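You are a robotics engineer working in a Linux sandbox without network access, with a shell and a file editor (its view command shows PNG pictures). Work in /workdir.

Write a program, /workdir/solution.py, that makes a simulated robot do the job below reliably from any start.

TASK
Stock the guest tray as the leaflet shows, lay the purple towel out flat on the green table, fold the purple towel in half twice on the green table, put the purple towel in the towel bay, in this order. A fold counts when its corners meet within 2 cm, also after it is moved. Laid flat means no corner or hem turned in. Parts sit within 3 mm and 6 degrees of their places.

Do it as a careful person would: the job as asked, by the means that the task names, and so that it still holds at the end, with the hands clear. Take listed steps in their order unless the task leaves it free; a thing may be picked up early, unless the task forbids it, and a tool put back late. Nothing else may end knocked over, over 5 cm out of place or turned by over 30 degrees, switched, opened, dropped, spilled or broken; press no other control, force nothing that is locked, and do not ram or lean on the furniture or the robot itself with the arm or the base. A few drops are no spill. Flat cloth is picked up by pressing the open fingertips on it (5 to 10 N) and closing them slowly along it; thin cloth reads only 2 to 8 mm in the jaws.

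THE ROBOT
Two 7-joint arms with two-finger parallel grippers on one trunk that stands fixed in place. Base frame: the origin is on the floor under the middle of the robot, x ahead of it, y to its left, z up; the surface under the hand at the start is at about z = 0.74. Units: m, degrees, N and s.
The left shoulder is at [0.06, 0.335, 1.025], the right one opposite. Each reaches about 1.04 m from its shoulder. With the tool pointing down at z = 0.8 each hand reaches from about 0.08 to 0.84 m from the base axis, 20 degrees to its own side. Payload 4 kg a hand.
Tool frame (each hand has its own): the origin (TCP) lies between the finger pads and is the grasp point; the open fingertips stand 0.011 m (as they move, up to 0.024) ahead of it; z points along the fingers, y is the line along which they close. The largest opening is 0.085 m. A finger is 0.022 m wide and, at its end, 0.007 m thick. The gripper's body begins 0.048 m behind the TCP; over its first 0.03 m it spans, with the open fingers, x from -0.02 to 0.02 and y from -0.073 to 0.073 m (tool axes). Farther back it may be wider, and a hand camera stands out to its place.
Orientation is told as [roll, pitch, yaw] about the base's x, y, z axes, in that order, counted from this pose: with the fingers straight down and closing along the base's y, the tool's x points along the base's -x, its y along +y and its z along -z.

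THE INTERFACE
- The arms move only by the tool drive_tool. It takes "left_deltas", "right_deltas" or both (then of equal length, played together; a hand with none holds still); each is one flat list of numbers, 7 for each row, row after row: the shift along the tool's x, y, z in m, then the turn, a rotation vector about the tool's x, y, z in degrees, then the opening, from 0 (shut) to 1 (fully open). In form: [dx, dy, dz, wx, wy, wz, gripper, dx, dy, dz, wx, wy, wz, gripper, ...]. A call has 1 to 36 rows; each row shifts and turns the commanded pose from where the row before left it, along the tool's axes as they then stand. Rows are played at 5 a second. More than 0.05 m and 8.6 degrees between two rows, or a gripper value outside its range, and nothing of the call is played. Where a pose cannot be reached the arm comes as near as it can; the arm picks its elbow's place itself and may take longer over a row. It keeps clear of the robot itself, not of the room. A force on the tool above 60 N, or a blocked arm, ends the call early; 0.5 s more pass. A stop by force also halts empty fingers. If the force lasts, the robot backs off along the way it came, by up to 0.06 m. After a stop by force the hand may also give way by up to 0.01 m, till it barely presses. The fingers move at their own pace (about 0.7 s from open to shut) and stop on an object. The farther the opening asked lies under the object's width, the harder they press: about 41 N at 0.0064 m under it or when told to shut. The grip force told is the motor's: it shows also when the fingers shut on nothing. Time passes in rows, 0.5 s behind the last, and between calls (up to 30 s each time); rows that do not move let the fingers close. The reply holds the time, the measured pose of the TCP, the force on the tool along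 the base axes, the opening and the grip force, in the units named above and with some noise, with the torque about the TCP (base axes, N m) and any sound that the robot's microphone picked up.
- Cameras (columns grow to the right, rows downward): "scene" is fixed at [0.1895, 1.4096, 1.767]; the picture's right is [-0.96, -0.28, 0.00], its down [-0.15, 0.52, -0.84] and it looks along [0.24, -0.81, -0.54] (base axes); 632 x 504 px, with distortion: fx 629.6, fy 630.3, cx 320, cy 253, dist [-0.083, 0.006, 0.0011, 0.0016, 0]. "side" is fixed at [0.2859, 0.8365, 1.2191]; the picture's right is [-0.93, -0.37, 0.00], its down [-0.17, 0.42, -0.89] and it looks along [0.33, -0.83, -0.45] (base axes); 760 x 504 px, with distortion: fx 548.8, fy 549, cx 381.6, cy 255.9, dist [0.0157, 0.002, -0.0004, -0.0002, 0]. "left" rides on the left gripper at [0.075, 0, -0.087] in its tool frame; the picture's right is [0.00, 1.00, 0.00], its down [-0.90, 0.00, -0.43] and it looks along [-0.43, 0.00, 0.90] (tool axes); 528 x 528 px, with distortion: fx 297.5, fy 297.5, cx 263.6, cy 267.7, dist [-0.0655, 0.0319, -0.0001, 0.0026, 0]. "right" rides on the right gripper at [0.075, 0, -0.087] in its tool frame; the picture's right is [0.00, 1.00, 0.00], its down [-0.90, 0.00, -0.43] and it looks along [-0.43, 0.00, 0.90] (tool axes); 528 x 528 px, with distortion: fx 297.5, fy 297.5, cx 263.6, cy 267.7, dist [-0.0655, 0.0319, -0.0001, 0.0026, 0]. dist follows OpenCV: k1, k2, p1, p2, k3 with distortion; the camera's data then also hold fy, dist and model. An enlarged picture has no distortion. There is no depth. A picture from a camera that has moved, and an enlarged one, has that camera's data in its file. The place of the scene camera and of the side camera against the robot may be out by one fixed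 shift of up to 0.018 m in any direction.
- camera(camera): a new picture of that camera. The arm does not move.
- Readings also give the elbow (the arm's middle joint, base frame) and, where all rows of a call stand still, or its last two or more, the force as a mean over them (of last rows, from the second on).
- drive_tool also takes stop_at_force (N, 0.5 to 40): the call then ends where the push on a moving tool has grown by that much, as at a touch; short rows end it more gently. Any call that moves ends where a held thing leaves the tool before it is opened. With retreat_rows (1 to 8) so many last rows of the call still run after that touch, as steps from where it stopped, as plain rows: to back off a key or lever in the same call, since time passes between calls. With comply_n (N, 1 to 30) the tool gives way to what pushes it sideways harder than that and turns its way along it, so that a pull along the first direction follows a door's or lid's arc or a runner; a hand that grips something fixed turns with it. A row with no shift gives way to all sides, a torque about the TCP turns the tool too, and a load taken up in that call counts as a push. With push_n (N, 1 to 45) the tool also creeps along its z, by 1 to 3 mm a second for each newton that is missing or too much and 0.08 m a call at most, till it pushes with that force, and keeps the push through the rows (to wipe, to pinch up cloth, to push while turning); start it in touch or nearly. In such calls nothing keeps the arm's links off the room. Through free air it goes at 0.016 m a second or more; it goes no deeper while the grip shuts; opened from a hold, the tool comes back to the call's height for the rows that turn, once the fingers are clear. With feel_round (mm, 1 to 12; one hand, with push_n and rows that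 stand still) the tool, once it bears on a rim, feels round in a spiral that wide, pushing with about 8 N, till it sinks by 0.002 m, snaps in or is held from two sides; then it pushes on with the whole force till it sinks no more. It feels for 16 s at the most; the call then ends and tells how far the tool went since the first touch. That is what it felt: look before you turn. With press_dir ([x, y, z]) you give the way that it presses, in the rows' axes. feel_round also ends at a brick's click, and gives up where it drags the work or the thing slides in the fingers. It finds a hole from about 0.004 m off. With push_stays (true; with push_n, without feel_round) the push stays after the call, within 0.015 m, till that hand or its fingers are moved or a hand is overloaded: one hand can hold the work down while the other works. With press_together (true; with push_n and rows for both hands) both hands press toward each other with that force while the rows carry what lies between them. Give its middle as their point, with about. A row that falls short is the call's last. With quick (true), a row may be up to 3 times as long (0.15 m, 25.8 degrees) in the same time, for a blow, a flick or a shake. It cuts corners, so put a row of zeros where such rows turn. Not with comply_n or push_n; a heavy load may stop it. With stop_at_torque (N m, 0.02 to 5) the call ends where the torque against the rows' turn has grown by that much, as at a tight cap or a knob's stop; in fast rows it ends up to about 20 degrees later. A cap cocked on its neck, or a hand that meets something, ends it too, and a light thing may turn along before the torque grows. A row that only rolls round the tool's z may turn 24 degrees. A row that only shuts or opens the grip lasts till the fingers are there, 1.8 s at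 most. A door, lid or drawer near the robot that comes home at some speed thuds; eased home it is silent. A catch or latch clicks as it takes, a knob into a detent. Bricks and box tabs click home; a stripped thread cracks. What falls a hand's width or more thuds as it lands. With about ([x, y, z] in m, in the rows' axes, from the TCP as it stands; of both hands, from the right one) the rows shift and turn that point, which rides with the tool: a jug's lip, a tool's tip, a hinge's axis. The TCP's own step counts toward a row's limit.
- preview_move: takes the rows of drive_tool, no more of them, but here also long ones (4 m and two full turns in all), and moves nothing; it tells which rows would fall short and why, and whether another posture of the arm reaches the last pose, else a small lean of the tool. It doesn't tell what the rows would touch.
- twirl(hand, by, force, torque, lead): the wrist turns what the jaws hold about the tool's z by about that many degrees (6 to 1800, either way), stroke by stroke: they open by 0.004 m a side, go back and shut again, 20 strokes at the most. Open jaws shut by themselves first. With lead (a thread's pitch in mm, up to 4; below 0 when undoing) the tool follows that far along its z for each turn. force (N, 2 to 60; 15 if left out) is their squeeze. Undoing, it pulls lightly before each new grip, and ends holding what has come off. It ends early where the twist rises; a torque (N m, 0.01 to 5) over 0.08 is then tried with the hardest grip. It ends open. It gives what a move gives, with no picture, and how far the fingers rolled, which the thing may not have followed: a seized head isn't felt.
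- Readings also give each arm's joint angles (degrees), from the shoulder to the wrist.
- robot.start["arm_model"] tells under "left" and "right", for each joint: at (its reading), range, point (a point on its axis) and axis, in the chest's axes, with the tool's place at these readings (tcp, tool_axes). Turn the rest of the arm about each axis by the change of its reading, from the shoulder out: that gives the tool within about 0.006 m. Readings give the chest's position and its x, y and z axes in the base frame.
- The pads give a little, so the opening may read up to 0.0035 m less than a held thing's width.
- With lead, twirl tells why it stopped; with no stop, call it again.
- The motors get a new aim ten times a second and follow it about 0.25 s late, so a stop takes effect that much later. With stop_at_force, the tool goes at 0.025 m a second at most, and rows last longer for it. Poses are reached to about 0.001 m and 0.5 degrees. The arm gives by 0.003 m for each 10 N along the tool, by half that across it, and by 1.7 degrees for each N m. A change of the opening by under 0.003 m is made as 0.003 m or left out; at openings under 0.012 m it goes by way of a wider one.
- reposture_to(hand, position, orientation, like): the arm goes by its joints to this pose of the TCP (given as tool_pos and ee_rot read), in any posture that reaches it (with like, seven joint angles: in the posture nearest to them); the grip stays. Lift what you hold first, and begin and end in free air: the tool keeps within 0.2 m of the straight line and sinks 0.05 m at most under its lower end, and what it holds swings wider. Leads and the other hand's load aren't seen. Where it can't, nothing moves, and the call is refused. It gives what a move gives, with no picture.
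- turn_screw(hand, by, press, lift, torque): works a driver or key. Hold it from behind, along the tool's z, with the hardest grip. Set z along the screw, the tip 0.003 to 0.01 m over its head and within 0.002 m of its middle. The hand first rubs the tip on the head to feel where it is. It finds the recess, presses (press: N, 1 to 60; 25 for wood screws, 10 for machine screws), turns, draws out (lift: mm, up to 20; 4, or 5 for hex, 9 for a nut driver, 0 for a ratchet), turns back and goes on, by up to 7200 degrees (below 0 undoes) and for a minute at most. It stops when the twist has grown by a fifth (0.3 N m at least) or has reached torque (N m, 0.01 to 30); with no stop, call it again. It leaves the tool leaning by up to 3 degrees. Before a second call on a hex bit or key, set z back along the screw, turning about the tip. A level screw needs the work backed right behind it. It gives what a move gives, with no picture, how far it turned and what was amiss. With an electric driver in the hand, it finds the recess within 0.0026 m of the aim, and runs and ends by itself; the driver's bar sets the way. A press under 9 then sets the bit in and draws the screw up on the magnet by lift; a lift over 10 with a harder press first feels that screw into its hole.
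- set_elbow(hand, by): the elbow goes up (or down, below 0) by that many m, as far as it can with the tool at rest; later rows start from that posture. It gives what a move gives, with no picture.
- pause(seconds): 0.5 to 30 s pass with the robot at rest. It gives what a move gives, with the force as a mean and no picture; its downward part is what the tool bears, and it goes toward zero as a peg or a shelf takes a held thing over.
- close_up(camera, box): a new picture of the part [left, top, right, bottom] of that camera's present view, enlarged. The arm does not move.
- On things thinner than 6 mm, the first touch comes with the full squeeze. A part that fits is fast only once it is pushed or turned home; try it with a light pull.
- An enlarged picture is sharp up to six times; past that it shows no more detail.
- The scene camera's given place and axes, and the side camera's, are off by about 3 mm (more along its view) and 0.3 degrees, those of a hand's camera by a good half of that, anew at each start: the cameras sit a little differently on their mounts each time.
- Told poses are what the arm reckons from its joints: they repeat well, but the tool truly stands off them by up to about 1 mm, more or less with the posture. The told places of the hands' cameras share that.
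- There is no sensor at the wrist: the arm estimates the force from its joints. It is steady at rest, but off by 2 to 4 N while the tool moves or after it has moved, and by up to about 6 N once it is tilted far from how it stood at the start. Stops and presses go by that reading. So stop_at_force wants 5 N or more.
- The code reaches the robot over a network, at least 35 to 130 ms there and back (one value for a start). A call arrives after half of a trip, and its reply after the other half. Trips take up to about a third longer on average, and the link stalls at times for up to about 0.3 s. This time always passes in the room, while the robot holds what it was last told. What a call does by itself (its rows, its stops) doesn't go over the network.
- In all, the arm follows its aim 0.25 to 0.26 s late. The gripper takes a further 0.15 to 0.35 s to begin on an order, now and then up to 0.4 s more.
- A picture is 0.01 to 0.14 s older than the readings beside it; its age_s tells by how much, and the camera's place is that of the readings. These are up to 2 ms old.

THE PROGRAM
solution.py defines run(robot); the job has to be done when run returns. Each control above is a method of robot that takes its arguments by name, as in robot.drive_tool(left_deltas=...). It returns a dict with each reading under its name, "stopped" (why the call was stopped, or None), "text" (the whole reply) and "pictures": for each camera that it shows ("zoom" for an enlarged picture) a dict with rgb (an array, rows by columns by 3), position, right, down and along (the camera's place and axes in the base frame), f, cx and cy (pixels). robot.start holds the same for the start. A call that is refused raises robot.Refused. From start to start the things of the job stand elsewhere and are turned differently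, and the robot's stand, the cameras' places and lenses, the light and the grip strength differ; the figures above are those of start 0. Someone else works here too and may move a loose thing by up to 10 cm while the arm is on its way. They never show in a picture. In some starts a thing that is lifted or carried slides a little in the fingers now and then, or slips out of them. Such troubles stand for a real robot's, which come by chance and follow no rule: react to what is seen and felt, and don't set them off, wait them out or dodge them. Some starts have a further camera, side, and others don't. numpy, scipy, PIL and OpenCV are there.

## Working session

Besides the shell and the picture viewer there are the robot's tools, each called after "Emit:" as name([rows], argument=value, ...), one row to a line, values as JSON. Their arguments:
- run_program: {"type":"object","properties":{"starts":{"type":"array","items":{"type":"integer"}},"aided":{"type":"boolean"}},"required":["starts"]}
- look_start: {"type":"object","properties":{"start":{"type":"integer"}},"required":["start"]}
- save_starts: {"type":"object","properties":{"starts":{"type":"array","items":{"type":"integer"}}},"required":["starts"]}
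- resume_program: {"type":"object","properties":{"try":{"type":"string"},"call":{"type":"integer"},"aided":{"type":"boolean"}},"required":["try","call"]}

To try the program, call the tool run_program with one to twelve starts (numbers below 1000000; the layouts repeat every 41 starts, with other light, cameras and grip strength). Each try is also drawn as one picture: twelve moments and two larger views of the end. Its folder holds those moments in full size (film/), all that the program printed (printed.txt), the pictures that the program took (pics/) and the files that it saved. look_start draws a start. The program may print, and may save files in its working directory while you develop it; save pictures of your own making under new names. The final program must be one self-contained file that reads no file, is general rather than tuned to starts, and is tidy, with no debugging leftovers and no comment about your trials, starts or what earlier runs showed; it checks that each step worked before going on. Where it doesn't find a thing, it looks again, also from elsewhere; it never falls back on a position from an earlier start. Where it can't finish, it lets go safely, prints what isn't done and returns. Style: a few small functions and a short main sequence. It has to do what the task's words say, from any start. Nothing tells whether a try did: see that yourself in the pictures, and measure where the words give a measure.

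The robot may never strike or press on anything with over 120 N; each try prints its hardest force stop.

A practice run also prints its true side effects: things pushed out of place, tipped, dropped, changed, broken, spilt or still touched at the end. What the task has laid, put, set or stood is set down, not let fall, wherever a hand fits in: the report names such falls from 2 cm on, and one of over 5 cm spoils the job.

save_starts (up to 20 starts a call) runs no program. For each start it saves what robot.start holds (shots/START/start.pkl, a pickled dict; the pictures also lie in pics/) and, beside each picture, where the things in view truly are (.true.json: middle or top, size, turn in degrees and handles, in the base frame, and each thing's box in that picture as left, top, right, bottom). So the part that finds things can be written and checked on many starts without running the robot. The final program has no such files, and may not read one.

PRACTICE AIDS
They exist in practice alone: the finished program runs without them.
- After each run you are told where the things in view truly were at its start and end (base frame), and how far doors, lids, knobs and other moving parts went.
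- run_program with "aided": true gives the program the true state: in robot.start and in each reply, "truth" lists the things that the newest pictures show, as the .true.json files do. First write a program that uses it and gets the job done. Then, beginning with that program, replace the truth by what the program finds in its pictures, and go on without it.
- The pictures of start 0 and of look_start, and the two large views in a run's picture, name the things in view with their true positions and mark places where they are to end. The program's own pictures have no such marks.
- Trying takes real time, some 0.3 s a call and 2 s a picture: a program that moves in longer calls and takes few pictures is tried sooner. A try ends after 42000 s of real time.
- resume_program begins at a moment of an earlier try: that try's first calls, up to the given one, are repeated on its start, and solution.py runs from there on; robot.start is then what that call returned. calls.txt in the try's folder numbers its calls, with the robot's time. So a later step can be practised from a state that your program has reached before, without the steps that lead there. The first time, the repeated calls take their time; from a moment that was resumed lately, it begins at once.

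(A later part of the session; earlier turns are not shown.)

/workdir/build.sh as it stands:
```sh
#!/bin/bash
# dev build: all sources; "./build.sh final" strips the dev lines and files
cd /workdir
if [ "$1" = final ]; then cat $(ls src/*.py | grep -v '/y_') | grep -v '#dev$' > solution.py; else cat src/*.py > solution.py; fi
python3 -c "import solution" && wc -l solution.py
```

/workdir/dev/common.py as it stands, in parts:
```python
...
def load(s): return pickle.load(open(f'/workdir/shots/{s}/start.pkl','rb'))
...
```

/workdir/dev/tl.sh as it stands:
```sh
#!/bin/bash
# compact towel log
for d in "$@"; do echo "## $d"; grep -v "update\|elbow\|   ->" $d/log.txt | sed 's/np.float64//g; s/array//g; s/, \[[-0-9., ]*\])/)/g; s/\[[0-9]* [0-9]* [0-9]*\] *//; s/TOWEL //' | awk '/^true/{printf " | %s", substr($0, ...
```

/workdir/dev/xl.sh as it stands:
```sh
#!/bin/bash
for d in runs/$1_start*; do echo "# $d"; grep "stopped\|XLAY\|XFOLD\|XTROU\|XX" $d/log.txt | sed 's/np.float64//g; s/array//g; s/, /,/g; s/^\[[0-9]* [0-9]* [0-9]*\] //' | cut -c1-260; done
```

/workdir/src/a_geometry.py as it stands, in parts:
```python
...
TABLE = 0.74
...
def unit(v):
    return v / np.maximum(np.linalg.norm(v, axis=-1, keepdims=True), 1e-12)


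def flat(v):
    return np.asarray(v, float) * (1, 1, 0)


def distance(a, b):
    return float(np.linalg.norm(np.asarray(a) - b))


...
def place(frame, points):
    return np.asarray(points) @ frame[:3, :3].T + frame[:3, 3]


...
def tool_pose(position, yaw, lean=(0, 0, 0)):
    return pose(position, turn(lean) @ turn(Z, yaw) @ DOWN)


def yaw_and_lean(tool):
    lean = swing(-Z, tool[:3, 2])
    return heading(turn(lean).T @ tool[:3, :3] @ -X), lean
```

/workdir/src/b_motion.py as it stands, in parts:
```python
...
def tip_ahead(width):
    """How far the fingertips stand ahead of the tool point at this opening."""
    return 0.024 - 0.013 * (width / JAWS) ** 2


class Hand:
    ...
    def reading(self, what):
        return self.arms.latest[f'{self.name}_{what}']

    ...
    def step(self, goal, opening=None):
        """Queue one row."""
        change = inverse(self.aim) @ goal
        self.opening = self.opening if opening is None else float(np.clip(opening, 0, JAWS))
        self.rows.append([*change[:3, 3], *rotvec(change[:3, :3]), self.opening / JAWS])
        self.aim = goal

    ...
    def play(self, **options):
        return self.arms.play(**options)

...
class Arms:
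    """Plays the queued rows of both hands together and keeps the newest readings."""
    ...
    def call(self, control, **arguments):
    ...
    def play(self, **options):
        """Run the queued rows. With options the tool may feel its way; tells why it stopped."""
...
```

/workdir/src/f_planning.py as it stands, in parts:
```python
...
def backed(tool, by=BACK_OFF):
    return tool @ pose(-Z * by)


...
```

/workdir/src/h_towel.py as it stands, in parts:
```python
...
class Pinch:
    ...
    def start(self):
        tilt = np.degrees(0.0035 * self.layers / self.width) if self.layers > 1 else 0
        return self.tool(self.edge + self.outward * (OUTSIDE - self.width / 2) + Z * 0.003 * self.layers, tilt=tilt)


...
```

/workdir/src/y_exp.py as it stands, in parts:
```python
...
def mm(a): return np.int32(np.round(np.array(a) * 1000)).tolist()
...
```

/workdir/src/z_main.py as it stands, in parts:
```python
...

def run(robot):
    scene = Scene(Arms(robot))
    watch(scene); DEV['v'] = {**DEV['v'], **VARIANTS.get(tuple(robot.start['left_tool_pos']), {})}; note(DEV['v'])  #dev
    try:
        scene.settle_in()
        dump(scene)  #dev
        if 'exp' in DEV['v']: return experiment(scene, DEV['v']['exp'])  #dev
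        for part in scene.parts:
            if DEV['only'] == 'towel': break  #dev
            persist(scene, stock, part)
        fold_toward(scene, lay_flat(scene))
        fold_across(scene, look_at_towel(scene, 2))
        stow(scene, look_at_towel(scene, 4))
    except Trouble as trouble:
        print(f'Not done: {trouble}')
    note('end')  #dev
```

```bash
cd /workdir && for s in 4 20 13 10; do dev/tl.sh runs/023_start$s | grep -v "^XX\|^flat" | sed 's/^pinched.*|/pinched |/' | head -$([ $s = 20 ] && echo 21 || echo 17) | tail -10 | cut -c1-200; done; head -12 runs/023_start4/calls.txt | cut -c1-200
```

```text
look [[667,113],[354,111],[366,-202],[681,-198]] [313 313 315 311] 0.0954 | [[667,114,743],[354,110,743],[368,-199,743],[681,-197,743]] 0.99 0.75
pinched | [[624,110,743],[356,112,743],[371,-202,743],[643,-198,744]] 0.92 0.763
turned  | [[411,108,754],[358,114,743],[371,-202,743],[418,-207,756]] 0.51 0.773
let go  | [[355,111,755],[357,113,743],[364,-199,743],[360,-204,757]] 0.51 0.763
look [[512,108],[352,112],[356,-208],[515,-215]] [159 319 159 322] 0.0483 | [[355,111,755],[357,113,743],[364,-199,743],[360,-204,757]] 0.51 0.763
pinched | [[373,96,790],[380,110,743],[364,-199,743],[360,-204,757]] 0.47 0.79
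turned  | [[364,-180,808],[366,-136,766],[364,-199,743],[358,-204,753]] 0.25 0.814
let go  | [[359,-229,743],[357,-210,762],[363,-199,743],[357,-204,748]] 0.28 0.781
look [[521,-62],[359,-49],[361,-224],[513,-218]] [161 174 151 156] 0.0255 | [[359,-229,743],[357,-210,762],[363,-199,743],[357,-204,748]] 0.28 0.781
look [[508,-60],[359,-54],[366,-230],[521,-214]] [149 176 155 153] 0.0244 | [[366,-229,743],[366,-215,767],[403,-167,743],[366,-204,751]] 0.26 0.777
look [[682,90],[366,94],[365,-222],[680,-226]] [315 316 315 316] 0.0965 | [[683,92,743],[368,93,743],[366,-221,743],[681,-225,743]] 1.0 0.75
pinched | [[638,92,743],[368,93,743],[368,-223,743],[640,-224,745]] 0.92 0.764
turned  | [[424,90,757],[376,95,743],[368,-223,743],[417,-227,756]] 0.51 0.776
let go  | [[362,91,754],[372,94,743],[347,-218,743],[350,-225,762]] 0.52 0.762
look [[521,77],[359,91],[345,-225],[502,-246]] [163 316 158 323] 0.0489 | [[362,91,754],[372,94,743],[347,-218,743],[350,-225,762]] 0.52 0.762
pinched | [[386,28,793],[394,83,743],[347,-218,743],[351,-225,762]] 0.48 0.793
turned  | [[377,-222,800],[366,-159,767],[346,-218,743],[348,-225,758]] 0.26 0.8
let go  | [[356,-247,743],[356,-229,765],[346,-218,743],[346,-225,752]] 0.28 0.782
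look [[515,-88],[357,-72],[357,-249],[507,-240]] [158 177 150 152] 0.0245 | [[356,-247,743],[356,-229,765],[346,-218,743],[346,-225,752]] 0.28 0.782
look [[514,-102],[361,-79],[345,-240],[491,-256]] [154 162 147 155] 0.0237 | [[343,-243,748],[352,-219,778],[361,-220,742],[341,-231,753]] 0.27 0.783
look [[673,141],[358,127],[373,-187],[683,-174]] [315 314 309 315] 0.0961 | [[672,140,743],[357,127,743],[372,-183,743],[681,-174,743]] 0.99 0.752
pinched | [[630,140,743],[361,131,743],[371,-184,743],[639,-175,748]] 0.91 0.765
turned  | [[416,126,756],[359,130,743],[371,-184,743],[426,-193,757]] 0.51 0.774
let go  | [[338,117,750],[358,130,743],[370,-183,743],[377,-195,760]] 0.53 0.762
look [[502,130],[339,116],[374,-195],[525,-184]] [163 312 151 314] 0.0491 | [[338,117,750],[358,130,743],[370,-183,743],[377,-195,760]] 0.53 0.762
pinched | [[359,106,777],[384,118,752],[370,-183,743],[377,-195,760]] 0.49 0.777
turned  | [[367,-131,787],[388,-112,766],[369,-183,743],[375,-195,755]] 0.26 0.813
let go  | [[371,-211,744],[389,-200,760],[369,-183,743],[374,-195,746]] 0.28 0.783
look [[521,-32],[364,-42],[372,-212],[529,-187]] [156 169 159 154] 0.0245 | [[371,-211,744],[389,-200,760],[369,-183,743],[374,-195,746]] 0.28 0.783
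stopped: the left hand fell short ['left hand out of reach,approached as far as the arm can: row 5 (row 5: the arm would meet the other arm; short by 0.044 m and 7.0 degrees)']
let go  | [[699,52,743],[392,-7,743],[461,-308,743],[768,-251,743]] 0.98 0.751
look [[699,52],[391,-7],[460,-310],[768,-253]] [313 310 313 312] 0.0949 | [[699,52,743],[392,-7,743],[461,-308,743],[768,-251,743]] 0.98 0.751
pinched | [[657,41,744],[393,-6,743],[461,-308,743],[726,-260,741]] 0.9 0.766
turned  | [[448,0,756],[396,-3,743],[461,-308,743],[514,-303,756]] 0.5 0.78
let go  | [[395,-5,755],[395,-3,743],[462,-310,743],[447,-318,757]] 0.51 0.761
look [[549,16],[393,-6],[447,-320],[604,-299]] [157 318 158 320] 0.0485 | [[395,-5,755],[395,-3,743],[462,-310,743],[447,-318,757]] 0.51 0.761
pinched | [[417,-20,783],[417,-5,746],[462,-308,743],[447,-315,758]] 0.47 0.783
turned  | [[446,-263,793],[443,-252,766],[462,-308,743],[446,-315,755]] 0.25 0.799
let go  | [[456,-350,743],[448,-329,758],[461,-308,743],[445,-316,749]] 0.29 0.779
look [[585,-152],[427,-168],[459,-349],[603,-314]] [158 183 148 162] 0.0261 | [[456,-350,743],[448,-329,758],[461,-308,743],[445,-316,749]] 0.29 0.779
1 2.0 s reposture_to
2 5.0 s reposture_to
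3 5.8 s drive_tool
4 5.8 s camera
5 5.9 s camera
6 8.0 s drive_tool
7 8.0 s camera
8 8.1 s camera
9 10.0 s drive_tool
10 10.1 s camera
11 10.1 s camera
12 18.9 s drive_tool
```

```bash
cd /workdir && grep -h "TOWEL turned\|TOWEL look" runs/023_start{4,5,8,20,10,13}/log.txt | cut -c1-32 | tr '\n' ' '; for s in 4 5 8 20 10 13; do ls shots/$s/pics shots/$s 2>/dev/null | grep -c side; done; python3 - <<'E'
import pickle
for s in (4,5,8,20,10,13):
    d=pickle.load(open(f'/workdir/shots/{s}/start.pkl','rb'))
    print(s,{k:[round(float(x),2) for x in v['position']] for k,v in d['pictures'].items() if k in('side','scene')})
E
cat dev/ts.py
```

```text
[14 19 61] TOWEL look [[747, 43] [25 39 211] TOWEL look [[667, 11 [29 50 316] TOWEL turned  [37 56 354] TOWEL look [[512, 10 [42 70 441] TOWEL turned  [50 78 475] TOWEL look [[521, -6 [70 104 729] TOWEL look [[508, - [86 130 951] TOWEL look [[511, - [14 21 79] TOWEL look [[711, 39] [25 41 218] TOWEL look [[665, 10 [29 52 326] TOWEL turned  [37 59 363] TOWEL look [[514, 94 [42 75 455] TOWEL turned  [50 84 495] TOWEL look [[519, -7 [70 111 726] TOWEL look [[522, - [86 140 942] TOWEL look [[511, - [14 20 76] TOWEL look [[740, 96] [25 40 206] TOWEL look [[678, 12 [29 50 297] TOWEL turned  [37 56 334] TOWEL look [[522, 11 [42 70 441] TOWEL turned  [50 78 474] TOWEL look [[524, -5 [70 104 679] TOWEL look [[523, - [86 128 899] TOWEL look [[527, - [14 21 77] TOWEL look [[697, 20] [22 37 185] TOWEL look [[680, 41 [31 62 390] TOWEL look [[682, 90 [35 73 462] TOWEL turned  [43 79 499] TOWEL look [[521, 77 [48 94 600] TOWEL turned  [56 102 644] TOWEL look [[515, - [76 130 872] TOWEL look [[514, - [92 159 1097] TOWEL look [[494,  [14 24 75] TOWEL look [[779, 2], [25 46 207] TOWEL look [[699, 52 [29 58 305] TOWEL turned  [37 66 345] TOWEL look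 [[549, 16 [42 81 436] TOWEL turned  [50 89 473] TOWEL look [[585, -1 [70 116 697] TOWEL look [[592, - [86 142 922] TOWEL look [[585, - [14 21 73] TOWEL look [[698, 133 [25 41 212] TOWEL look [[673, 14 [29 52 320] TOWEL turned  [37 59 362] TOWEL look [[502, 13 [42 74 444] TOWEL turned  [50 82 485] TOWEL look [[521, -3 [73 117 771] TOWEL look [[516, - 3
3
3
3
3
3
4 {'scene': [1.14, -0.21, 1.74], 'side': [0.23, -1.02, 1.21]}
5 {'scene': [-0.07, -1.58, 1.82], 'side': [0.12, -1.08, 1.12]}
8 {'scene': [0.23, 1.05, 1.57], 'side': [0.11, 1.58, 1.21]}
20 {'scene': [0.46, 0.59, 1.69], 'side': [0.34, 1.23, 1.19]}
10 {'scene': [0.54, -1.07, 1.59], 'side': [0.15, -1.49, 1.37]}
13 {'scene': [1.0, -0.82, 1.5], 'side': [0.01, 0.7, 1.28]}
# sheet of towel dev pictures: python3 dev/ts.py cols files...
import sys; sys.path.insert(0,'/workdir/dev')
from common import *
ims=[]
for f in sys.argv[2:]:
    im=cv2.imread(f)[...,::-1]; s=min(1,416/im.shape[1],330/im.shape[0]); im=np.ascontiguousarray(cv2.resize(im,None,fx=s,fy=s,interpolation=cv2.INTER_AREA))
    cv2.putText(im,f.split('start')[1][:-4],(3,14),0,0.5,(255,0,0),2); ims.append(im)
sheet(ims,int(sys.argv[1]),'/workdir/view/a.png')
```

```bash
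cd /workdir && cp src/y_exp.py dev/y_exp_023.py && cat > src/y_rel.py <<'E'
def R_true(arms):
    return np.array([t for t in arms.latest['truth'] if t['name'] == 'purple towel' and 'own_corners' in t][0]['own_corners'])
def R_pic(arms, side, tag, point, size=0.055):
    p = side; c = np.array([p['right'], p['down'], p['along']]) @ (point - p['position'])
    u, v, h = p['f'] * c[0] / c[2] + p['cx'], p['f'] * c[1] / c[2] + p['cy'], p['f'] * size / c[2]; H, W = p['rgb'].shape[:2]
    cv2.imwrite('t_%s.jpg' % tag, cv2.resize(arms.robot.close_up(camera='side', box=[int(max(0, u - 1.3 * h)), int(max(0, v - h)), int(min(W, u + 1.3 * h)), int(min(H, v + h))])['pictures']['zoom']['rgb'][..., 2::-1], (260, 200), interpolation=cv2.INTER_AREA))
def release_experiment(robot, stages, film):
    """stages: lists of (trailing tip onward, trailing tip height, width, tilt) rows"""
    arms = Arms(robot); side = arms.call('camera', camera='side')['pictures']['side']; c0 = R_true(arms)
    hands = [h for h in arms.hands if h.reading('width') < 0.03]; two = len(hands) == 2
    tips = {h: place(h.aim, 0.024 * Z) for h in hands}; y = flat(hands[0].aim[:3, 1])
    onward = unit(y) * np.sign(y @ (-X if two else -Y)); yaws = {h: yaw_and_lean(h.aim)[0] for h in hands}
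    near = min(tips.values(), key=lambda q: distance(q, side['position'])); ref = np.mean(list(tips.values()), axis=0)
    out = open('log.txt', 'a')
    def log(tag):
        c = R_true(arms); print('XX', tag, 'ABCD', mm((c - ref) @ onward), 'z', mm(c[:, 2] - TABLE), 'across', mm((c - c0) @ np.cross(Z, onward)), 'F', [h.reading('force')[2] for h in hands], file=out, flush=True)
        if film: R_pic(arms, side, tag, near + 0.03 * onward + 0.01 * Z)
    log('00')
    for i, rows in enumerate(stages):
        for ahead, z, w, tilt in rows:
            for h in hands:
                t = np.radians(tilt); across = onward * np.cos(t) + Z * np.sin(t)
                middle = flat(tips[h]) + onward * ahead / 1000 + (TABLE + z / 1000) * Z + across * w / 2000
                h.step(backed(tool_pose(middle, yaws[h], np.cross(onward, Z) * tilt), tip_ahead(w / 1000)), w / 1000)
        arms.play(); log('%02d' % (i + 1))
def ramp(a, b, n): return [tuple(np.array(a) + (np.array(b) - a) * (i + 1) / n) for i in range(n)]
E
python3 - <<'E'
s=open('/workdir/src/z_main.py').read()
s=s.replace("def run(robot):\n","def run(robot):\n    if 'RELEASE' in globals(): return release_experiment(robot, *RELEASE)  #dev\n")
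open('/workdir/src/z_main.py','w').write(s)
E
cat > src/y_var.py <<'E'
VARIANTS = {}
RELEASE = [[(0, 20, 17, 0)], [(0, 22, 35, 0)], [(0, 24, 52, 0)], [(0, 29, 70, 0)], ramp((0, 29, 70, 0), (0, 49, 70, 0), 2), ramp((0, 49, 70, 0), (0, 99, 70, 0), 3)], True
E
./build.sh; grep -n "def backed" -A4 src/*.py
```

```text
1714 solution.py
src/f_planning.py:19:def backed(tool, by=BACK_OFF):
src/f_planning.py-20-    return tool @ pose(-Z * by)
src/f_planning.py-21-
src/f_planning.py-22-
src/f_planning.py-23-def at_least(tool, height):
```

Emit:
resume_program(try="023_start13", call=29, aided=true)

```text
start 13: the program ran to its end; ended at 61 s after 14 calls; force stops 0; side effects: none; picture: runs/024_start13/film.png
truly, at the start (base frame, m): guest tray middle [0.686, -0.429, 0.753], turned 78.0 degrees; green rinsing cup middle [0.351, 0.398, 0.782], turned 171.0 degrees; green cup lid middle [0.462, 0.383, 0.761], turned -93.0 degrees; shampoo bottle middle [0.688, 0.241, 0.783], turned 0.0 degrees; body wash bottle middle [0.556, 0.263, 0.79], turned -93.0 degrees; white soap dish middle [0.371, 0.283, 0.756], turned -18.0 degrees; yellow soap bar middle [0.477, 0.282, 0.759], turned -93.0 degrees; toothbrush box middle [0.638, 0.394, 0.827], turned -93.0 degrees; toothbrush box middle [0.635, 0.334, 0.827], turned -93.0 degrees; purple towel middle [0.582, -0.002, 0.754], its own corners [[0.696, 0.133, 0.743], [0.446, 0.155, 0.744], [0.48, -0.135, 0.743], [0.682, -0.166, 0.758]], 62% lying open; green table top [0.72, 0.0, 0.74], turned -90.0 degrees; towel bay top [0.755, -0.443, 0.745], turned 78.0 degrees; grey parts board middle [0.514, 0.325, 0.753], turned -93.0 degrees; leaflet middle [0.867, 0.029, 0.873], turned -77.0 degrees
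truly, at the end (base frame, m): guest tray middle [0.686, -0.429, 0.753], turned 78.0 degrees; green rinsing cup middle [0.351, 0.398, 0.782], turned 171.0 degrees; green cup lid middle [0.462, 0.383, 0.761], turned -93.0 degrees; shampoo bottle middle [0.688, 0.241, 0.783], turned 0.0 degrees; body wash bottle middle [0.556, 0.263, 0.79], turned -93.0 degrees; white soap dish middle [0.371, 0.283, 0.756], turned -18.0 degrees; yellow soap bar middle [0.477, 0.282, 0.759], turned -93.0 degrees; toothbrush box middle [0.638, 0.394, 0.827], turned -93.0 degrees; toothbrush box middle [0.635, 0.334, 0.827], turned -93.0 degrees; purple towel middle [0.437, -0.031, 0.747], its own corners [[0.342, 0.121, 0.756], [0.357, 0.129, 0.743], [0.369, -0.183, 0.743], [0.376, -0.195, 0.759]], 53% lying open; green table top [0.72, 0.0, 0.74], turned -90.0 degrees; towel bay top [0.755, -0.443, 0.745], turned 78.0 degrees; grey parts board middle [0.514, 0.325, 0.753], turned -93.0 degrees; dried plum tin middle [0.413, -0.19, 0.561], turned -90.0 degrees; brown carton back bottom flap middle [0.436, 0.055, 0.546], turned to 0.0 degrees (shut 90.0, open 0.0); brown carton front bottom flap middle [0.436, 0.205, 0.537], turned to 0.0 degrees (shut 90.0, open 0.0)
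truly, parts that move: brown carton back bottom flap turns from 90 (shut) to 0 (open) degrees: 0 at the start, 0 to 0 on the way, 0 at the end; brown carton front bottom flap turns from 90 (shut) to 0 (open) degrees: 0 at the start, 0 to 0 on the way, 0 at the end
```

Emit:
resume_program(try="023_start20", call=35, aided=true)

```text
start 20: the program ran to its end; ended at 81 s after 14 calls; force stops 0; side effects: none; picture: runs/025_start20/film.png
truly, at the start (base frame, m): guest tray middle [0.583, -0.528, 0.753], turned -41.0 degrees; green rinsing cup middle [0.57, 0.322, 0.784], turned -94.0 degrees; green cup lid middle [0.48, 0.329, 0.761], turned -94.0 degrees; shampoo bottle middle [0.641, 0.201, 0.79], turned -94.0 degrees; body wash bottle middle [0.407, 0.26, 0.79], turned 80.0 degrees; white soap dish middle [0.367, 0.346, 0.754], turned 115.0 degrees; yellow soap bar middle [0.369, 0.209, 0.758], turned 6.0 degrees; toothbrush box middle [0.656, 0.336, 0.827], turned -94.0 degrees; toothbrush box middle [0.652, 0.276, 0.827], turned -94.0 degrees; purple towel middle [0.548, -0.073, 0.754], its own corners [[0.697, 0.021, 0.743], [0.465, 0.117, 0.744], [0.411, -0.17, 0.743], [0.594, -0.26, 0.758]], 63% lying open; green table top [0.72, -0.1, 0.74], turned -90.0 degrees; towel bay top [0.537, -0.58, 0.745], turned -41.0 degrees; grey parts board middle [0.531, 0.27, 0.753], turned -94.0 degrees
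truly, at the end (base frame, m): guest tray middle [0.583, -0.528, 0.753], turned -41.0 degrees; green rinsing cup middle [0.57, 0.322, 0.784], turned -94.0 degrees; green cup lid middle [0.48, 0.329, 0.761], turned -94.0 degrees; shampoo bottle middle [0.641, 0.201, 0.79], turned -94.0 degrees; body wash bottle middle [0.407, 0.26, 0.79], turned 80.0 degrees; white soap dish middle [0.367, 0.346, 0.754], turned 115.0 degrees; yellow soap bar middle [0.369, 0.209, 0.758], turned 6.0 degrees; toothbrush box middle [0.656, 0.336, 0.827], turned -94.0 degrees; toothbrush box middle [0.652, 0.276, 0.827], turned -94.0 degrees; purple towel middle [0.44, -0.072, 0.747], its own corners [[0.36, 0.09, 0.754], [0.371, 0.094, 0.743], [0.359, -0.221, 0.743], [0.362, -0.226, 0.761]], 52% lying open; green table top [0.72, -0.1, 0.74], turned -90.0 degrees; towel bay top [0.537, -0.58, 0.745], turned -41.0 degrees; grey parts board middle [0.531, 0.27, 0.753], turned -94.0 degrees
```

Emit:
resume_program(try="023_start10", call=29, aided=true)

```text
start 10: the program ran to its end; ended at 68 s after 14 calls; force stops 0; side effects: none; picture: runs/026_start10/film.png
truly, at the start (base frame, m): guest tray middle [0.731, -0.587, 0.753], turned 29.0 degrees; green rinsing cup middle [0.409, 0.241, 0.784], turned 68.0 degrees; green cup lid middle [0.501, 0.226, 0.761], turned -89.0 degrees; shampoo bottle middle [0.674, 0.116, 0.79], turned -89.0 degrees; body wash bottle middle [0.604, 0.114, 0.79], turned -89.0 degrees; white soap dish middle [0.42, 0.127, 0.756], turned -46.0 degrees; yellow soap bar middle [0.524, 0.127, 0.759], turned -89.0 degrees; toothbrush box middle [0.675, 0.251, 0.827], turned -89.0 degrees; toothbrush box middle [0.677, 0.191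, 0.827], turned -89.0 degrees; purple towel middle [0.646, -0.116, 0.754], its own corners [[0.778, 0.001, 0.743], [0.534, 0.058, 0.744], [0.526, -0.233, 0.743], [0.722, -0.293, 0.758]], 63% lying open; green table top [0.77, -0.15, 0.74], turned -90.0 degrees; towel bay top [0.765, -0.649, 0.745], turned 29.0 degrees; grey parts board middle [0.557, 0.173, 0.753], turned -89.0 degrees
truly, at the end (base frame, m): guest tray middle [0.731, -0.587, 0.753], turned 29.0 degrees; green rinsing cup middle [0.409, 0.241, 0.784], turned 68.0 degrees; green cup lid middle [0.501, 0.226, 0.761], turned -89.0 degrees; shampoo bottle middle [0.674, 0.116, 0.79], turned -89.0 degrees; body wash bottle middle [0.604, 0.114, 0.79], turned -89.0 degrees; white soap dish middle [0.42, 0.127, 0.756], turned -46.0 degrees; yellow soap bar middle [0.524, 0.127, 0.759], turned -89.0 degrees; toothbrush box middle [0.675, 0.251, 0.827], turned -89.0 degrees; toothbrush box middle [0.677, 0.191, 0.827], turned -89.0 degrees; purple towel middle [0.5, -0.148, 0.747], its own corners [[0.394, -0.006, 0.755], [0.395, -0.002, 0.743], [0.461, -0.309, 0.743], [0.451, -0.318, 0.757]], 52% lying open; green table top [0.77, -0.15, 0.74], turned -90.0 degrees; towel bay top [0.765, -0.649, 0.745], turned 29.0 degrees; grey parts board middle [0.557, 0.173, 0.753], turned -89.0 degrees
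```

```bash
cd /workdir; dev/xl.sh '02[456]'; python3 dev/ts.py 5 $(for r in 024_start13 025_start20 026_start10; do ls runs/$r/t_0[01345].jpg; done)
```

```text
# runs/024_start13
XX 00 ABCD [-1,56,53,-1] z [16,3,3,17] across [0,0,0,0] F [2.2,0.8]
XX 01 ABCD [4,58,52,3] z [22,3,3,22] across [2,1,-1,-1] F [-0.1,-1.3]
XX 02 ABCD [16,58,52,32] z [60,3,3,40] across [40,1,-1,-5] F [1.5,-2.5]
XX 03 ABCD [44,58,55,49] z [54,3,3,19] across [17,1,-1,1] F [0.7,-0.9]
XX 04 ABCD [73,58,55,49] z [16,3,3,19] across [3,1,-1,1] F [-0.4,-0.9]
XX 05 ABCD [73,58,55,49] z [16,3,3,19] across [3,1,-1,1] F [-0.6,-1.0]
XX 06 ABCD [73,58,55,49] z [16,3,3,19] across [3,1,-1,1] F [-0.5,-1.2]
# runs/025_start20
XX 00 ABCD [-4,44,50,1] z [17,3,3,16] across [0,0,0,0] F [0.3,0.4]
XX 01 ABCD [1,48,57,5] z [18,3,3,20] across [0,2,-2,1] F [1.1,-0.4]
XX 02 ABCD [14,49,57,32] z [46,3,3,46] across [10,1,-2,-7] F [0.6,-1.2]
XX 03 ABCD [45,49,59,52] z [37,3,3,26] across [3,1,-2,-1] F [1.2,0.4]
XX 04 ABCD [60,49,59,56] z [14,3,3,21] across [0,1,-2,-1] F [1.1,0.4]
XX 05 ABCD [60,49,59,56] z [14,3,3,21] across [0,1,-2,-1] F [0.2,-0.2]
XX 06 ABCD [60,49,59,56] z [14,3,3,21] across [0,1,-2,-1] F [1.2,-0.1]
# runs/026_start10
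XX 00 ABCD [-3,48,54,1] z [16,3,3,16] across [0,0,0,0] F [0.9,3.0]
XX 01 ABCD [1,48,51,6] z [20,3,3,16] across [-1,0,2,-2] F [-1.2,-1.0]
XX 02 ABCD [22,49,51,21] z [51,3,3,52] across [7,-1,2,-13] F [-0.2,0.4]
XX 03 ABCD [51,49,53,50] z [15,3,3,40] across [-6,-1,1,-4] F [0.0,-1.1]
XX 04 ABCD [51,49,54,66] z [15,3,3,17] across [-6,-1,1,0] F [-0.1,-0.5]
XX 05 ABCD [51,49,54,66] z [15,3,3,17] across [-6,-1,1,0] F [-1.5,-2.5]
XX 06 ABCD [51,49,54,66] z [15,3,3,17] across [-6,-1,1,0] F [-1.5,-1.4]
```

View /workdir/view/a.png

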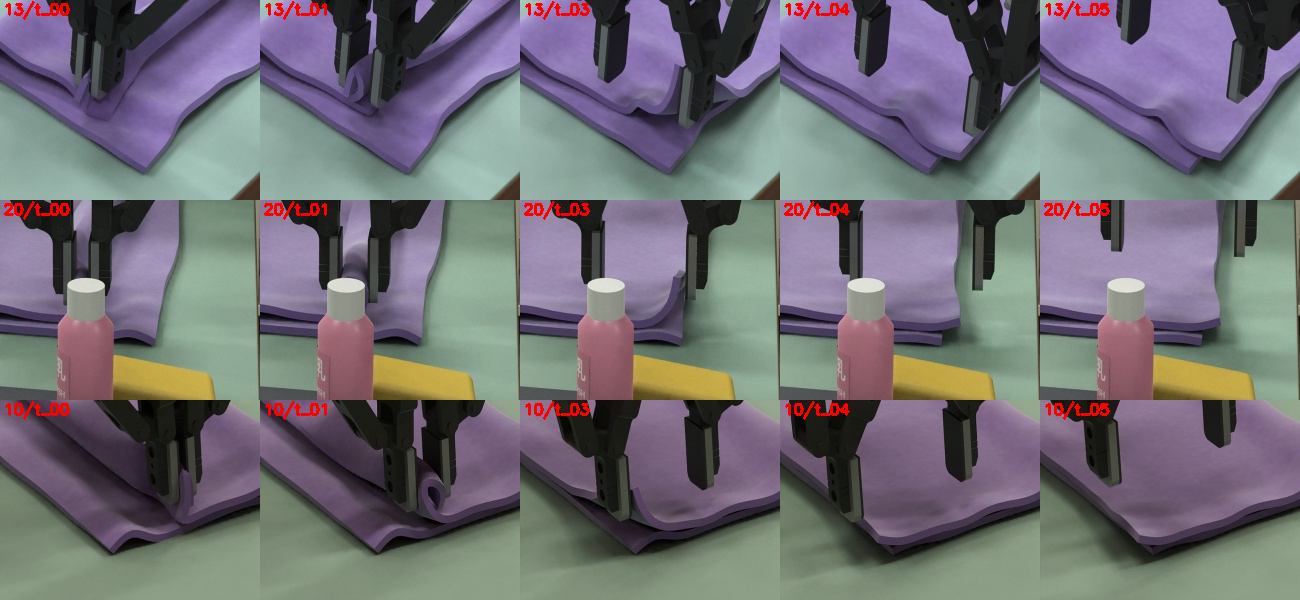

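```bash
cd /workdir && cat > src/y_var.py <<'E'
VARIANTS = {}
RELEASE = [[(0, 20, 17, 0), (0, 22, 35, 0), (0, 22, 35, 0), (0, 22, 35, 0)], ramp((0, 22, 35, 0), (0, 8, 35, 14), 3), ramp((0, 8, 35, 14), (0, 8, 80, 14), 4), ramp((0, 8, 80, 14), (0, 28, 80, 14), 2) + ramp((0, 28, 80, 14), (0, 88, 80, 14), 3)], True
E
./build.sh
```

```text
1714 solution.py
```

Emit:
resume_program(try="023_start13", call=29, aided=true)

```text
start 13: the program ran to its end; ended at 59 s after 10 calls; force stops 0; side effects: none; picture: runs/027_start13/film.png
truly, at the start (base frame, m): guest tray middle [0.686, -0.429, 0.753], turned 78.0 degrees; green rinsing cup middle [0.351, 0.398, 0.782], turned 171.0 degrees; green cup lid middle [0.462, 0.383, 0.761], turned -93.0 degrees; shampoo bottle middle [0.688, 0.241, 0.783], turned 0.0 degrees; body wash bottle middle [0.556, 0.263, 0.79], turned -93.0 degrees; white soap dish middle [0.371, 0.283, 0.756], turned -18.0 degrees; yellow soap bar middle [0.477, 0.282, 0.759], turned -93.0 degrees; toothbrush box middle [0.638, 0.394, 0.827], turned -93.0 degrees; toothbrush box middle [0.635, 0.334, 0.827], turned -93.0 degrees; purple towel middle [0.582, -0.002, 0.754], its own corners [[0.696, 0.133, 0.743], [0.446, 0.155, 0.744], [0.48, -0.135, 0.743], [0.682, -0.166, 0.758]], 62% lying open; green table top [0.72, 0.0, 0.74], turned -90.0 degrees; towel bay top [0.755, -0.443, 0.745], turned 78.0 degrees; grey parts board middle [0.514, 0.325, 0.753], turned -93.0 degrees; leaflet middle [0.867, 0.029, 0.873], turned -77.0 degrees
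truly, at the end (base frame, m): guest tray middle [0.686, -0.429, 0.753], turned 78.0 degrees; green rinsing cup middle [0.351, 0.398, 0.782], turned 171.0 degrees; green cup lid middle [0.462, 0.383, 0.761], turned -93.0 degrees; shampoo bottle middle [0.688, 0.241, 0.783], turned 0.0 degrees; body wash bottle middle [0.556, 0.263, 0.79], turned -93.0 degrees; white soap dish middle [0.371, 0.283, 0.756], turned -18.0 degrees; yellow soap bar middle [0.477, 0.282, 0.759], turned -93.0 degrees; toothbrush box middle [0.638, 0.394, 0.827], turned -93.0 degrees; toothbrush box middle [0.635, 0.334, 0.827], turned -93.0 degrees; purple towel middle [0.436, -0.031, 0.747], its own corners [[0.339, 0.118, 0.756], [0.356, 0.13, 0.743], [0.368, -0.183, 0.743], [0.376, -0.195, 0.757]], 53% lying open; green table top [0.72, 0.0, 0.74], turned -90.0 degrees; towel bay top [0.755, -0.443, 0.745], turned 78.0 degrees; grey parts board middle [0.514, 0.325, 0.753], turned -93.0 degrees; dried plum tin middle [0.413, -0.19, 0.561], turned -90.0 degrees; brown carton back bottom flap middle [0.436, 0.055, 0.546], turned to 0.0 degrees (shut 90.0, open 0.0); brown carton front bottom flap middle [0.436, 0.205, 0.537], turned to 0.0 degrees (shut 90.0, open 0.0)
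truly, parts that move: brown carton back bottom flap turns from 90 (shut) to 0 (open) degrees: 0 at the start, 0 to 0 on the way, 0 at the end; brown carton front bottom flap turns from 90 (shut) to 0 (open) degrees: 0 at the start, 0 to 0 on the way, 0 at the end
```

Emit:
resume_program(try="023_start20", call=35, aided=true)

```text
start 20: the program ran to its end; ended at 79 s after 10 calls; force stops 0; side effects: none; picture: runs/028_start20/film.png
truly, at the start (base frame, m): guest tray middle [0.583, -0.528, 0.753], turned -41.0 degrees; green rinsing cup middle [0.57, 0.322, 0.784], turned -94.0 degrees; green cup lid middle [0.48, 0.329, 0.761], turned -94.0 degrees; shampoo bottle middle [0.641, 0.201, 0.79], turned -94.0 degrees; body wash bottle middle [0.407, 0.26, 0.79], turned 80.0 degrees; white soap dish middle [0.367, 0.346, 0.754], turned 115.0 degrees; yellow soap bar middle [0.369, 0.209, 0.758], turned 6.0 degrees; toothbrush box middle [0.656, 0.336, 0.827], turned -94.0 degrees; toothbrush box middle [0.652, 0.276, 0.827], turned -94.0 degrees; purple towel middle [0.548, -0.073, 0.754], its own corners [[0.697, 0.021, 0.743], [0.465, 0.117, 0.744], [0.411, -0.17, 0.743], [0.594, -0.26, 0.758]], 63% lying open; green table top [0.72, -0.1, 0.74], turned -90.0 degrees; towel bay top [0.537, -0.58, 0.745], turned -41.0 degrees; grey parts board middle [0.531, 0.27, 0.753], turned -94.0 degrees
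truly, at the end (base frame, m): guest tray middle [0.583, -0.528, 0.753], turned -41.0 degrees; green rinsing cup middle [0.57, 0.322, 0.784], turned -94.0 degrees; green cup lid middle [0.48, 0.329, 0.761], turned -94.0 degrees; shampoo bottle middle [0.641, 0.201, 0.79], turned -94.0 degrees; body wash bottle middle [0.407, 0.26, 0.79], turned 80.0 degrees; white soap dish middle [0.367, 0.346, 0.754], turned 115.0 degrees; yellow soap bar middle [0.369, 0.209, 0.758], turned 6.0 degrees; toothbrush box middle [0.656, 0.336, 0.827], turned -94.0 degrees; toothbrush box middle [0.652, 0.276, 0.827], turned -94.0 degrees; purple towel middle [0.438, -0.072, 0.747], its own corners [[0.362, 0.091, 0.754], [0.371, 0.094, 0.743], [0.357, -0.22, 0.743], [0.355, -0.225, 0.758]], 52% lying open; green table top [0.72, -0.1, 0.74], turned -90.0 degrees; towel bay top [0.537, -0.58, 0.745], turned -41.0 degrees; grey parts board middle [0.531, 0.27, 0.753], turned -94.0 degrees
```

Emit:
resume_program(try="023_start10", call=29, aided=true)

```text
start 10: the program ran to its end; ended at 65 s after 10 calls; force stops 0; side effects: none; picture: runs/029_start10/film.png
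truly, at the start (base frame, m): guest tray middle [0.731, -0.587, 0.753], turned 29.0 degrees; green rinsing cup middle [0.409, 0.241, 0.784], turned 68.0 degrees; green cup lid middle [0.501, 0.226, 0.761], turned -89.0 degrees; shampoo bottle middle [0.674, 0.116, 0.79], turned -89.0 degrees; body wash bottle middle [0.604, 0.114, 0.79], turned -89.0 degrees; white soap dish middle [0.42, 0.127, 0.756], turned -46.0 degrees; yellow soap bar middle [0.524, 0.127, 0.759], turned -89.0 degrees; toothbrush box middle [0.675, 0.251, 0.827], turned -89.0 degrees; toothbrush box middle [0.677, 0.191, 0.827], turned -89.0 degrees; purple towel middle [0.646, -0.116, 0.754], its own corners [[0.778, 0.001, 0.743], [0.534, 0.058, 0.744], [0.526, -0.233, 0.743], [0.722, -0.293, 0.758]], 63% lying open; green table top [0.77, -0.15, 0.74], turned -90.0 degrees; towel bay top [0.765, -0.649, 0.745], turned 29.0 degrees; grey parts board middle [0.557, 0.173, 0.753], turned -89.0 degrees
truly, at the end (base frame, m): guest tray middle [0.731, -0.587, 0.753], turned 29.0 degrees; green rinsing cup middle [0.409, 0.241, 0.784], turned 68.0 degrees; shampoo bottle middle [0.674, 0.116, 0.79], turned -89.0 degrees; body wash bottle middle [0.604, 0.114, 0.79], turned -89.0 degrees; white soap dish middle [0.42, 0.127, 0.756], turned -46.0 degrees; yellow soap bar middle [0.524, 0.127, 0.759], turned -89.0 degrees; toothbrush box middle [0.675, 0.251, 0.827], turned -89.0 degrees; toothbrush box middle [0.677, 0.191, 0.827], turned -89.0 degrees; purple towel middle [0.501, -0.148, 0.747], its own corners [[0.394, -0.006, 0.754], [0.395, -0.002, 0.743], [0.46, -0.308, 0.743], [0.452, -0.317, 0.757]], 52% lying open; green table top [0.77, -0.15, 0.74], turned -90.0 degrees; towel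 bay top [0.765, -0.649, 0.745], turned 29.0 degrees; grey parts board middle [0.557, 0.173, 0.753], turned -89.0 degrees
```

```bash
cd /workdir; dev/xl.sh '02[789]'; python3 dev/ts.py 4 $(for r in 027_start13 028_start20 029_start10; do ls runs/$r/t_0[1234].jpg; done)
```

```text
# runs/027_start13
XX 00 ABCD [-1,56,53,-1] z [16,3,3,17] across [0,0,0,0] F [2.2,0.8]
XX 01 ABCD [17,57,52,32] z [60,3,3,38] across [38,0,-1,-4] F [0.4,-1.1]
XX 02 ABCD [5,57,53,26] z [48,3,3,35] across [43,0,0,-5] F [3.4,3.0]
XX 03 ABCD [75,57,54,47] z [17,3,3,19] across [5,-1,-1,1] F [2.9,1.2]
XX 04 ABCD [77,59,56,49] z [16,3,3,17] across [6,0,-1,1] F [-0.3,-0.8]
# runs/028_start20
XX 00 ABCD [-4,44,50,1] z [17,3,3,16] across [0,0,0,0] F [0.3,0.4]
XX 01 ABCD [18,48,60,23] z [45,3,3,54] across [7,1,-2,-18] F [1.8,-1.5]
XX 02 ABCD [17,48,60,19] z [42,3,3,48] across [6,1,-1,-20] F [3.4,2.2]
XX 03 ABCD [56,47,59,62] z [14,3,3,19] across [-2,1,-1,-1] F [3.6,2.4]
XX 04 ABCD [58,49,61,63] z [14,3,3,18] across [-1,1,-3,-2] F [1.0,-1.2]
# runs/029_start10
XX 00 ABCD [-3,48,54,1] z [16,3,3,16] across [0,0,0,0] F [0.9,3.0]
XX 01 ABCD [18,49,52,21] z [50,3,3,53] across [6,-1,1,-17] F [-0.5,-1.4]
XX 02 ABCD [15,48,52,14] z [40,3,3,49] across [4,0,1,-16] F [2.6,0.6]
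XX 03 ABCD [49,48,53,64] z [15,3,3,17] across [-7,-2,0,0] F [3.0,1.7]
XX 04 ABCD [51,49,55,64] z [14,3,3,17] across [-6,-1,0,0] F [-0.7,-1.0]
```

View /workdir/view/a.png

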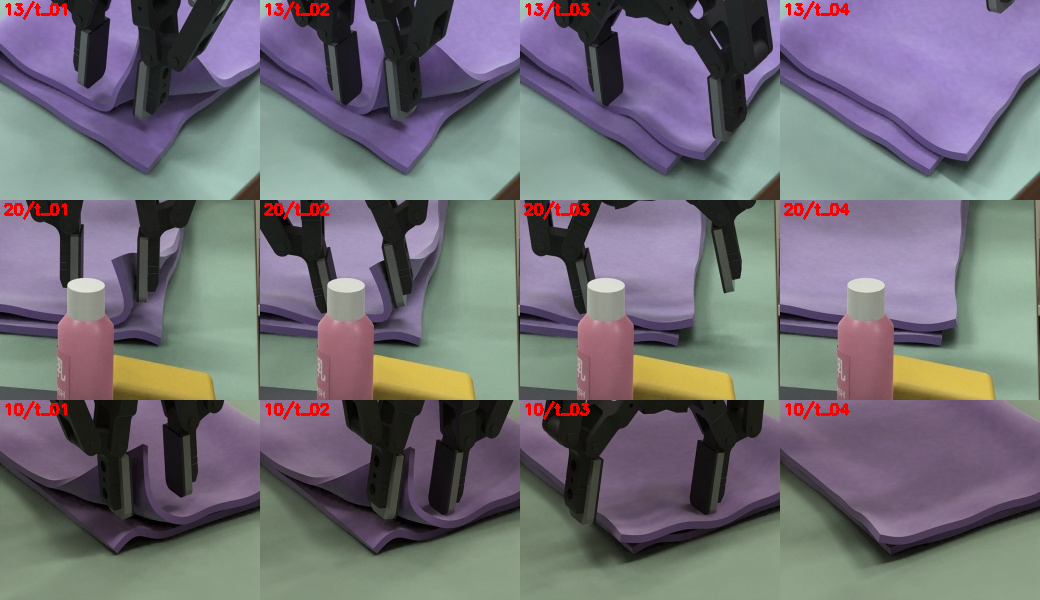

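```bash
cd /workdir && cat > src/y_var.py <<'E'
VARIANTS = {}
RELEASE = [[(-10, 20, 13, 0), (-20, 20, 23, 0), (-30, 21, 33, 0), (-40, 22, 43, 0), (-40, 22, 43, 0), (-40, 22, 43, 0)], ramp((-40, 22, 43, 0), (-20, 26, 60, 0), 3), ramp((-20, 26, 60, 0), (-5, 45, 70, 0), 3) + ramp((-5, 45, 70, 0), (-5, 95, 70, 0), 2)], True
E
./build.sh
```

```text
1714 solution.py
```

Emit:
resume_program(try="023_start13", call=29, aided=true)

```text
start 13: the program ran to its end; ended at 58 s after 8 calls; force stops 0; side effects: none; picture: runs/030_start13/film.png
truly, at the start (base frame, m): guest tray middle [0.686, -0.429, 0.753], turned 78.0 degrees; green rinsing cup middle [0.351, 0.398, 0.782], turned 171.0 degrees; green cup lid middle [0.462, 0.383, 0.761], turned -93.0 degrees; shampoo bottle middle [0.688, 0.241, 0.783], turned 0.0 degrees; body wash bottle middle [0.556, 0.263, 0.79], turned -93.0 degrees; white soap dish middle [0.371, 0.283, 0.756], turned -18.0 degrees; yellow soap bar middle [0.477, 0.282, 0.759], turned -93.0 degrees; toothbrush box middle [0.638, 0.394, 0.827], turned -93.0 degrees; toothbrush box middle [0.635, 0.334, 0.827], turned -93.0 degrees; purple towel middle [0.582, -0.002, 0.754], its own corners [[0.696, 0.133, 0.743], [0.446, 0.155, 0.744], [0.48, -0.135, 0.743], [0.682, -0.166, 0.758]], 62% lying open; green table top [0.72, 0.0, 0.74], turned -90.0 degrees; towel bay top [0.755, -0.443, 0.745], turned 78.0 degrees; grey parts board middle [0.514, 0.325, 0.753], turned -93.0 degrees; leaflet middle [0.867, 0.029, 0.873], turned -77.0 degrees
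truly, at the end (base frame, m): guest tray middle [0.686, -0.429, 0.753], turned 78.0 degrees; green rinsing cup middle [0.351, 0.398, 0.782], turned 171.0 degrees; green cup lid middle [0.462, 0.383, 0.761], turned -93.0 degrees; shampoo bottle middle [0.688, 0.241, 0.783], turned 0.0 degrees; body wash bottle middle [0.556, 0.263, 0.79], turned -93.0 degrees; white soap dish middle [0.371, 0.283, 0.756], turned -18.0 degrees; yellow soap bar middle [0.477, 0.282, 0.759], turned -93.0 degrees; toothbrush box middle [0.638, 0.394, 0.827], turned -93.0 degrees; toothbrush box middle [0.635, 0.334, 0.827], turned -93.0 degrees; purple towel middle [0.437, -0.031, 0.747], its own corners [[0.338, 0.12, 0.751], [0.359, 0.131, 0.743], [0.369, -0.183, 0.743], [0.376, -0.196, 0.758]], 53% lying open; green table top [0.72, 0.0, 0.74], turned -90.0 degrees; towel bay top [0.755, -0.443, 0.745], turned 78.0 degrees; grey parts board middle [0.514, 0.325, 0.753], turned -93.0 degrees; dried plum tin middle [0.413, -0.19, 0.561], turned -90.0 degrees; brown carton back bottom flap middle [0.436, 0.055, 0.546], turned to 0.0 degrees (shut 90.0, open 0.0); brown carton front bottom flap middle [0.436, 0.205, 0.537], turned to 0.0 degrees (shut 90.0, open 0.0)
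truly, parts that move: brown carton back bottom flap turns from 90 (shut) to 0 (open) degrees: 0 at the start, 0 to 0 on the way, 0 at the end; brown carton front bottom flap turns from 90 (shut) to 0 (open) degrees: 0 at the start, 0 to 0 on the way, 0 at the end
```

Emit:
resume_program(try="023_start20", call=35, aided=true)

```text
start 20: the program ran to its end; ended at 78 s after 8 calls; force stops 0; side effects: none; picture: runs/031_start20/film.png
truly, at the start (base frame, m): guest tray middle [0.583, -0.528, 0.753], turned -41.0 degrees; green rinsing cup middle [0.57, 0.322, 0.784], turned -94.0 degrees; green cup lid middle [0.48, 0.329, 0.761], turned -94.0 degrees; shampoo bottle middle [0.641, 0.201, 0.79], turned -94.0 degrees; body wash bottle middle [0.407, 0.26, 0.79], turned 80.0 degrees; white soap dish middle [0.367, 0.346, 0.754], turned 115.0 degrees; yellow soap bar middle [0.369, 0.209, 0.758], turned 6.0 degrees; toothbrush box middle [0.656, 0.336, 0.827], turned -94.0 degrees; toothbrush box middle [0.652, 0.276, 0.827], turned -94.0 degrees; purple towel middle [0.548, -0.073, 0.754], its own corners [[0.697, 0.021, 0.743], [0.465, 0.117, 0.744], [0.411, -0.17, 0.743], [0.594, -0.26, 0.758]], 63% lying open; green table top [0.72, -0.1, 0.74], turned -90.0 degrees; towel bay top [0.537, -0.58, 0.745], turned -41.0 degrees; grey parts board middle [0.531, 0.27, 0.753], turned -94.0 degrees
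truly, at the end (base frame, m): guest tray middle [0.583, -0.528, 0.753], turned -41.0 degrees; green rinsing cup middle [0.57, 0.322, 0.784], turned -94.0 degrees; green cup lid middle [0.48, 0.329, 0.761], turned -94.0 degrees; shampoo bottle middle [0.641, 0.201, 0.79], turned -94.0 degrees; body wash bottle middle [0.407, 0.26, 0.79], turned 80.0 degrees; white soap dish middle [0.367, 0.346, 0.754], turned 115.0 degrees; yellow soap bar middle [0.369, 0.209, 0.758], turned 6.0 degrees; toothbrush box middle [0.656, 0.336, 0.827], turned -94.0 degrees; toothbrush box middle [0.652, 0.276, 0.827], turned -94.0 degrees; purple towel middle [0.443, -0.071, 0.747], its own corners [[0.367, 0.091, 0.755], [0.373, 0.095, 0.743], [0.367, -0.223, 0.743], [0.372, -0.228, 0.76]], 52% lying open; green table top [0.72, -0.1, 0.74], turned -90.0 degrees; towel bay top [0.537, -0.58, 0.745], turned -41.0 degrees; grey parts board middle [0.531, 0.27, 0.753], turned -94.0 degrees
```

Emit:
resume_program(try="023_start10", call=29, aided=true)

```text
start 10: the program ran to its end; ended at 64 s after 8 calls; force stops 0; side effects: none; picture: runs/032_start10/film.png
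truly, at the start (base frame, m): guest tray middle [0.731, -0.587, 0.753], turned 29.0 degrees; green rinsing cup middle [0.409, 0.241, 0.784], turned 68.0 degrees; green cup lid middle [0.501, 0.226, 0.761], turned -89.0 degrees; shampoo bottle middle [0.674, 0.116, 0.79], turned -89.0 degrees; body wash bottle middle [0.604, 0.114, 0.79], turned -89.0 degrees; white soap dish middle [0.42, 0.127, 0.756], turned -46.0 degrees; yellow soap bar middle [0.524, 0.127, 0.759], turned -89.0 degrees; toothbrush box middle [0.675, 0.251, 0.827], turned -89.0 degrees; toothbrush box middle [0.677, 0.191, 0.827], turned -89.0 degrees; purple towel middle [0.646, -0.116, 0.754], its own corners [[0.778, 0.001, 0.743], [0.534, 0.058, 0.744], [0.526, -0.233, 0.743], [0.722, -0.293, 0.758]], 63% lying open; green table top [0.77, -0.15, 0.74], turned -90.0 degrees; towel bay top [0.765, -0.649, 0.745], turned 29.0 degrees; grey parts board middle [0.557, 0.173, 0.753], turned -89.0 degrees
truly, at the end (base frame, m): guest tray middle [0.731, -0.587, 0.753], turned 29.0 degrees; green rinsing cup middle [0.409, 0.241, 0.784], turned 68.0 degrees; green cup lid middle [0.501, 0.226, 0.761], turned -89.0 degrees; shampoo bottle middle [0.674, 0.116, 0.79], turned -89.0 degrees; body wash bottle middle [0.604, 0.114, 0.79], turned -89.0 degrees; white soap dish middle [0.42, 0.127, 0.756], turned -46.0 degrees; yellow soap bar middle [0.524, 0.127, 0.759], turned -89.0 degrees; toothbrush box middle [0.675, 0.251, 0.827], turned -89.0 degrees; toothbrush box middle [0.677, 0.191, 0.827], turned -89.0 degrees; purple towel middle [0.499, -0.148, 0.747], its own corners [[0.395, -0.005, 0.755], [0.395, -0.002, 0.743], [0.455, -0.307, 0.743], [0.447, -0.317, 0.756]], 51% lying open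; green table top [0.77, -0.15, 0.74], turned -90.0 degrees; towel bay top [0.765, -0.649, 0.745], turned 29.0 degrees; grey parts board middle [0.557, 0.173, 0.753], turned -89.0 degrees
```

```bash
cd /workdir; dev/xl.sh '03[012]'; python3 dev/ts.py 3 $(for r in 030_start13 031_start20 032_start10; do ls runs/$r/t_0[123].jpg; done)
```

```text
# runs/030_start13
XX 00 ABCD [-1,56,53,-1] z [16,3,3,17] across [0,0,0,0] F [2.2,0.8]
XX 01 ABCD [-37,56,52,-32] z [18,3,3,21] across [6,0,0,-5] F [-0.2,-0.7]
XX 02 ABCD [52,56,52,38] z [62,3,3,30] across [39,-1,0,0] F [0.2,-0.3]
XX 03 ABCD [77,56,55,49] z [11,3,3,18] across [4,-1,-1,2] F [-0.5,-1.7]
# runs/031_start20
XX 00 ABCD [-4,44,50,1] z [17,3,3,16] across [0,0,0,0] F [0.3,0.4]
XX 01 ABCD [-26,45,50,-27] z [14,3,3,28] across [0,0,1,-2] F [0.1,0.3]
XX 02 ABCD [27,46,50,39] z [44,3,3,29] across [7,1,1,0] F [-0.3,-0.1]
XX 03 ABCD [53,47,51,46] z [15,3,3,20] across [-1,0,0,1] F [-0.3,-0.6]
# runs/032_start10
XX 00 ABCD [-3,48,54,1] z [16,3,3,16] across [0,0,0,0] F [0.9,3.0]
XX 01 ABCD [-25,48,56,-30] z [14,3,3,14] across [-2,0,-3,-4] F [-1.1,0.4]
XX 02 ABCD [32,49,56,29] z [33,3,3,53] across [-4,-1,-2,-33] F [0.5,-0.9]
XX 03 ABCD [50,49,59,69] z [15,3,3,16] across [-7,-1,-2,-1] F [-1.5,-2.2]
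```

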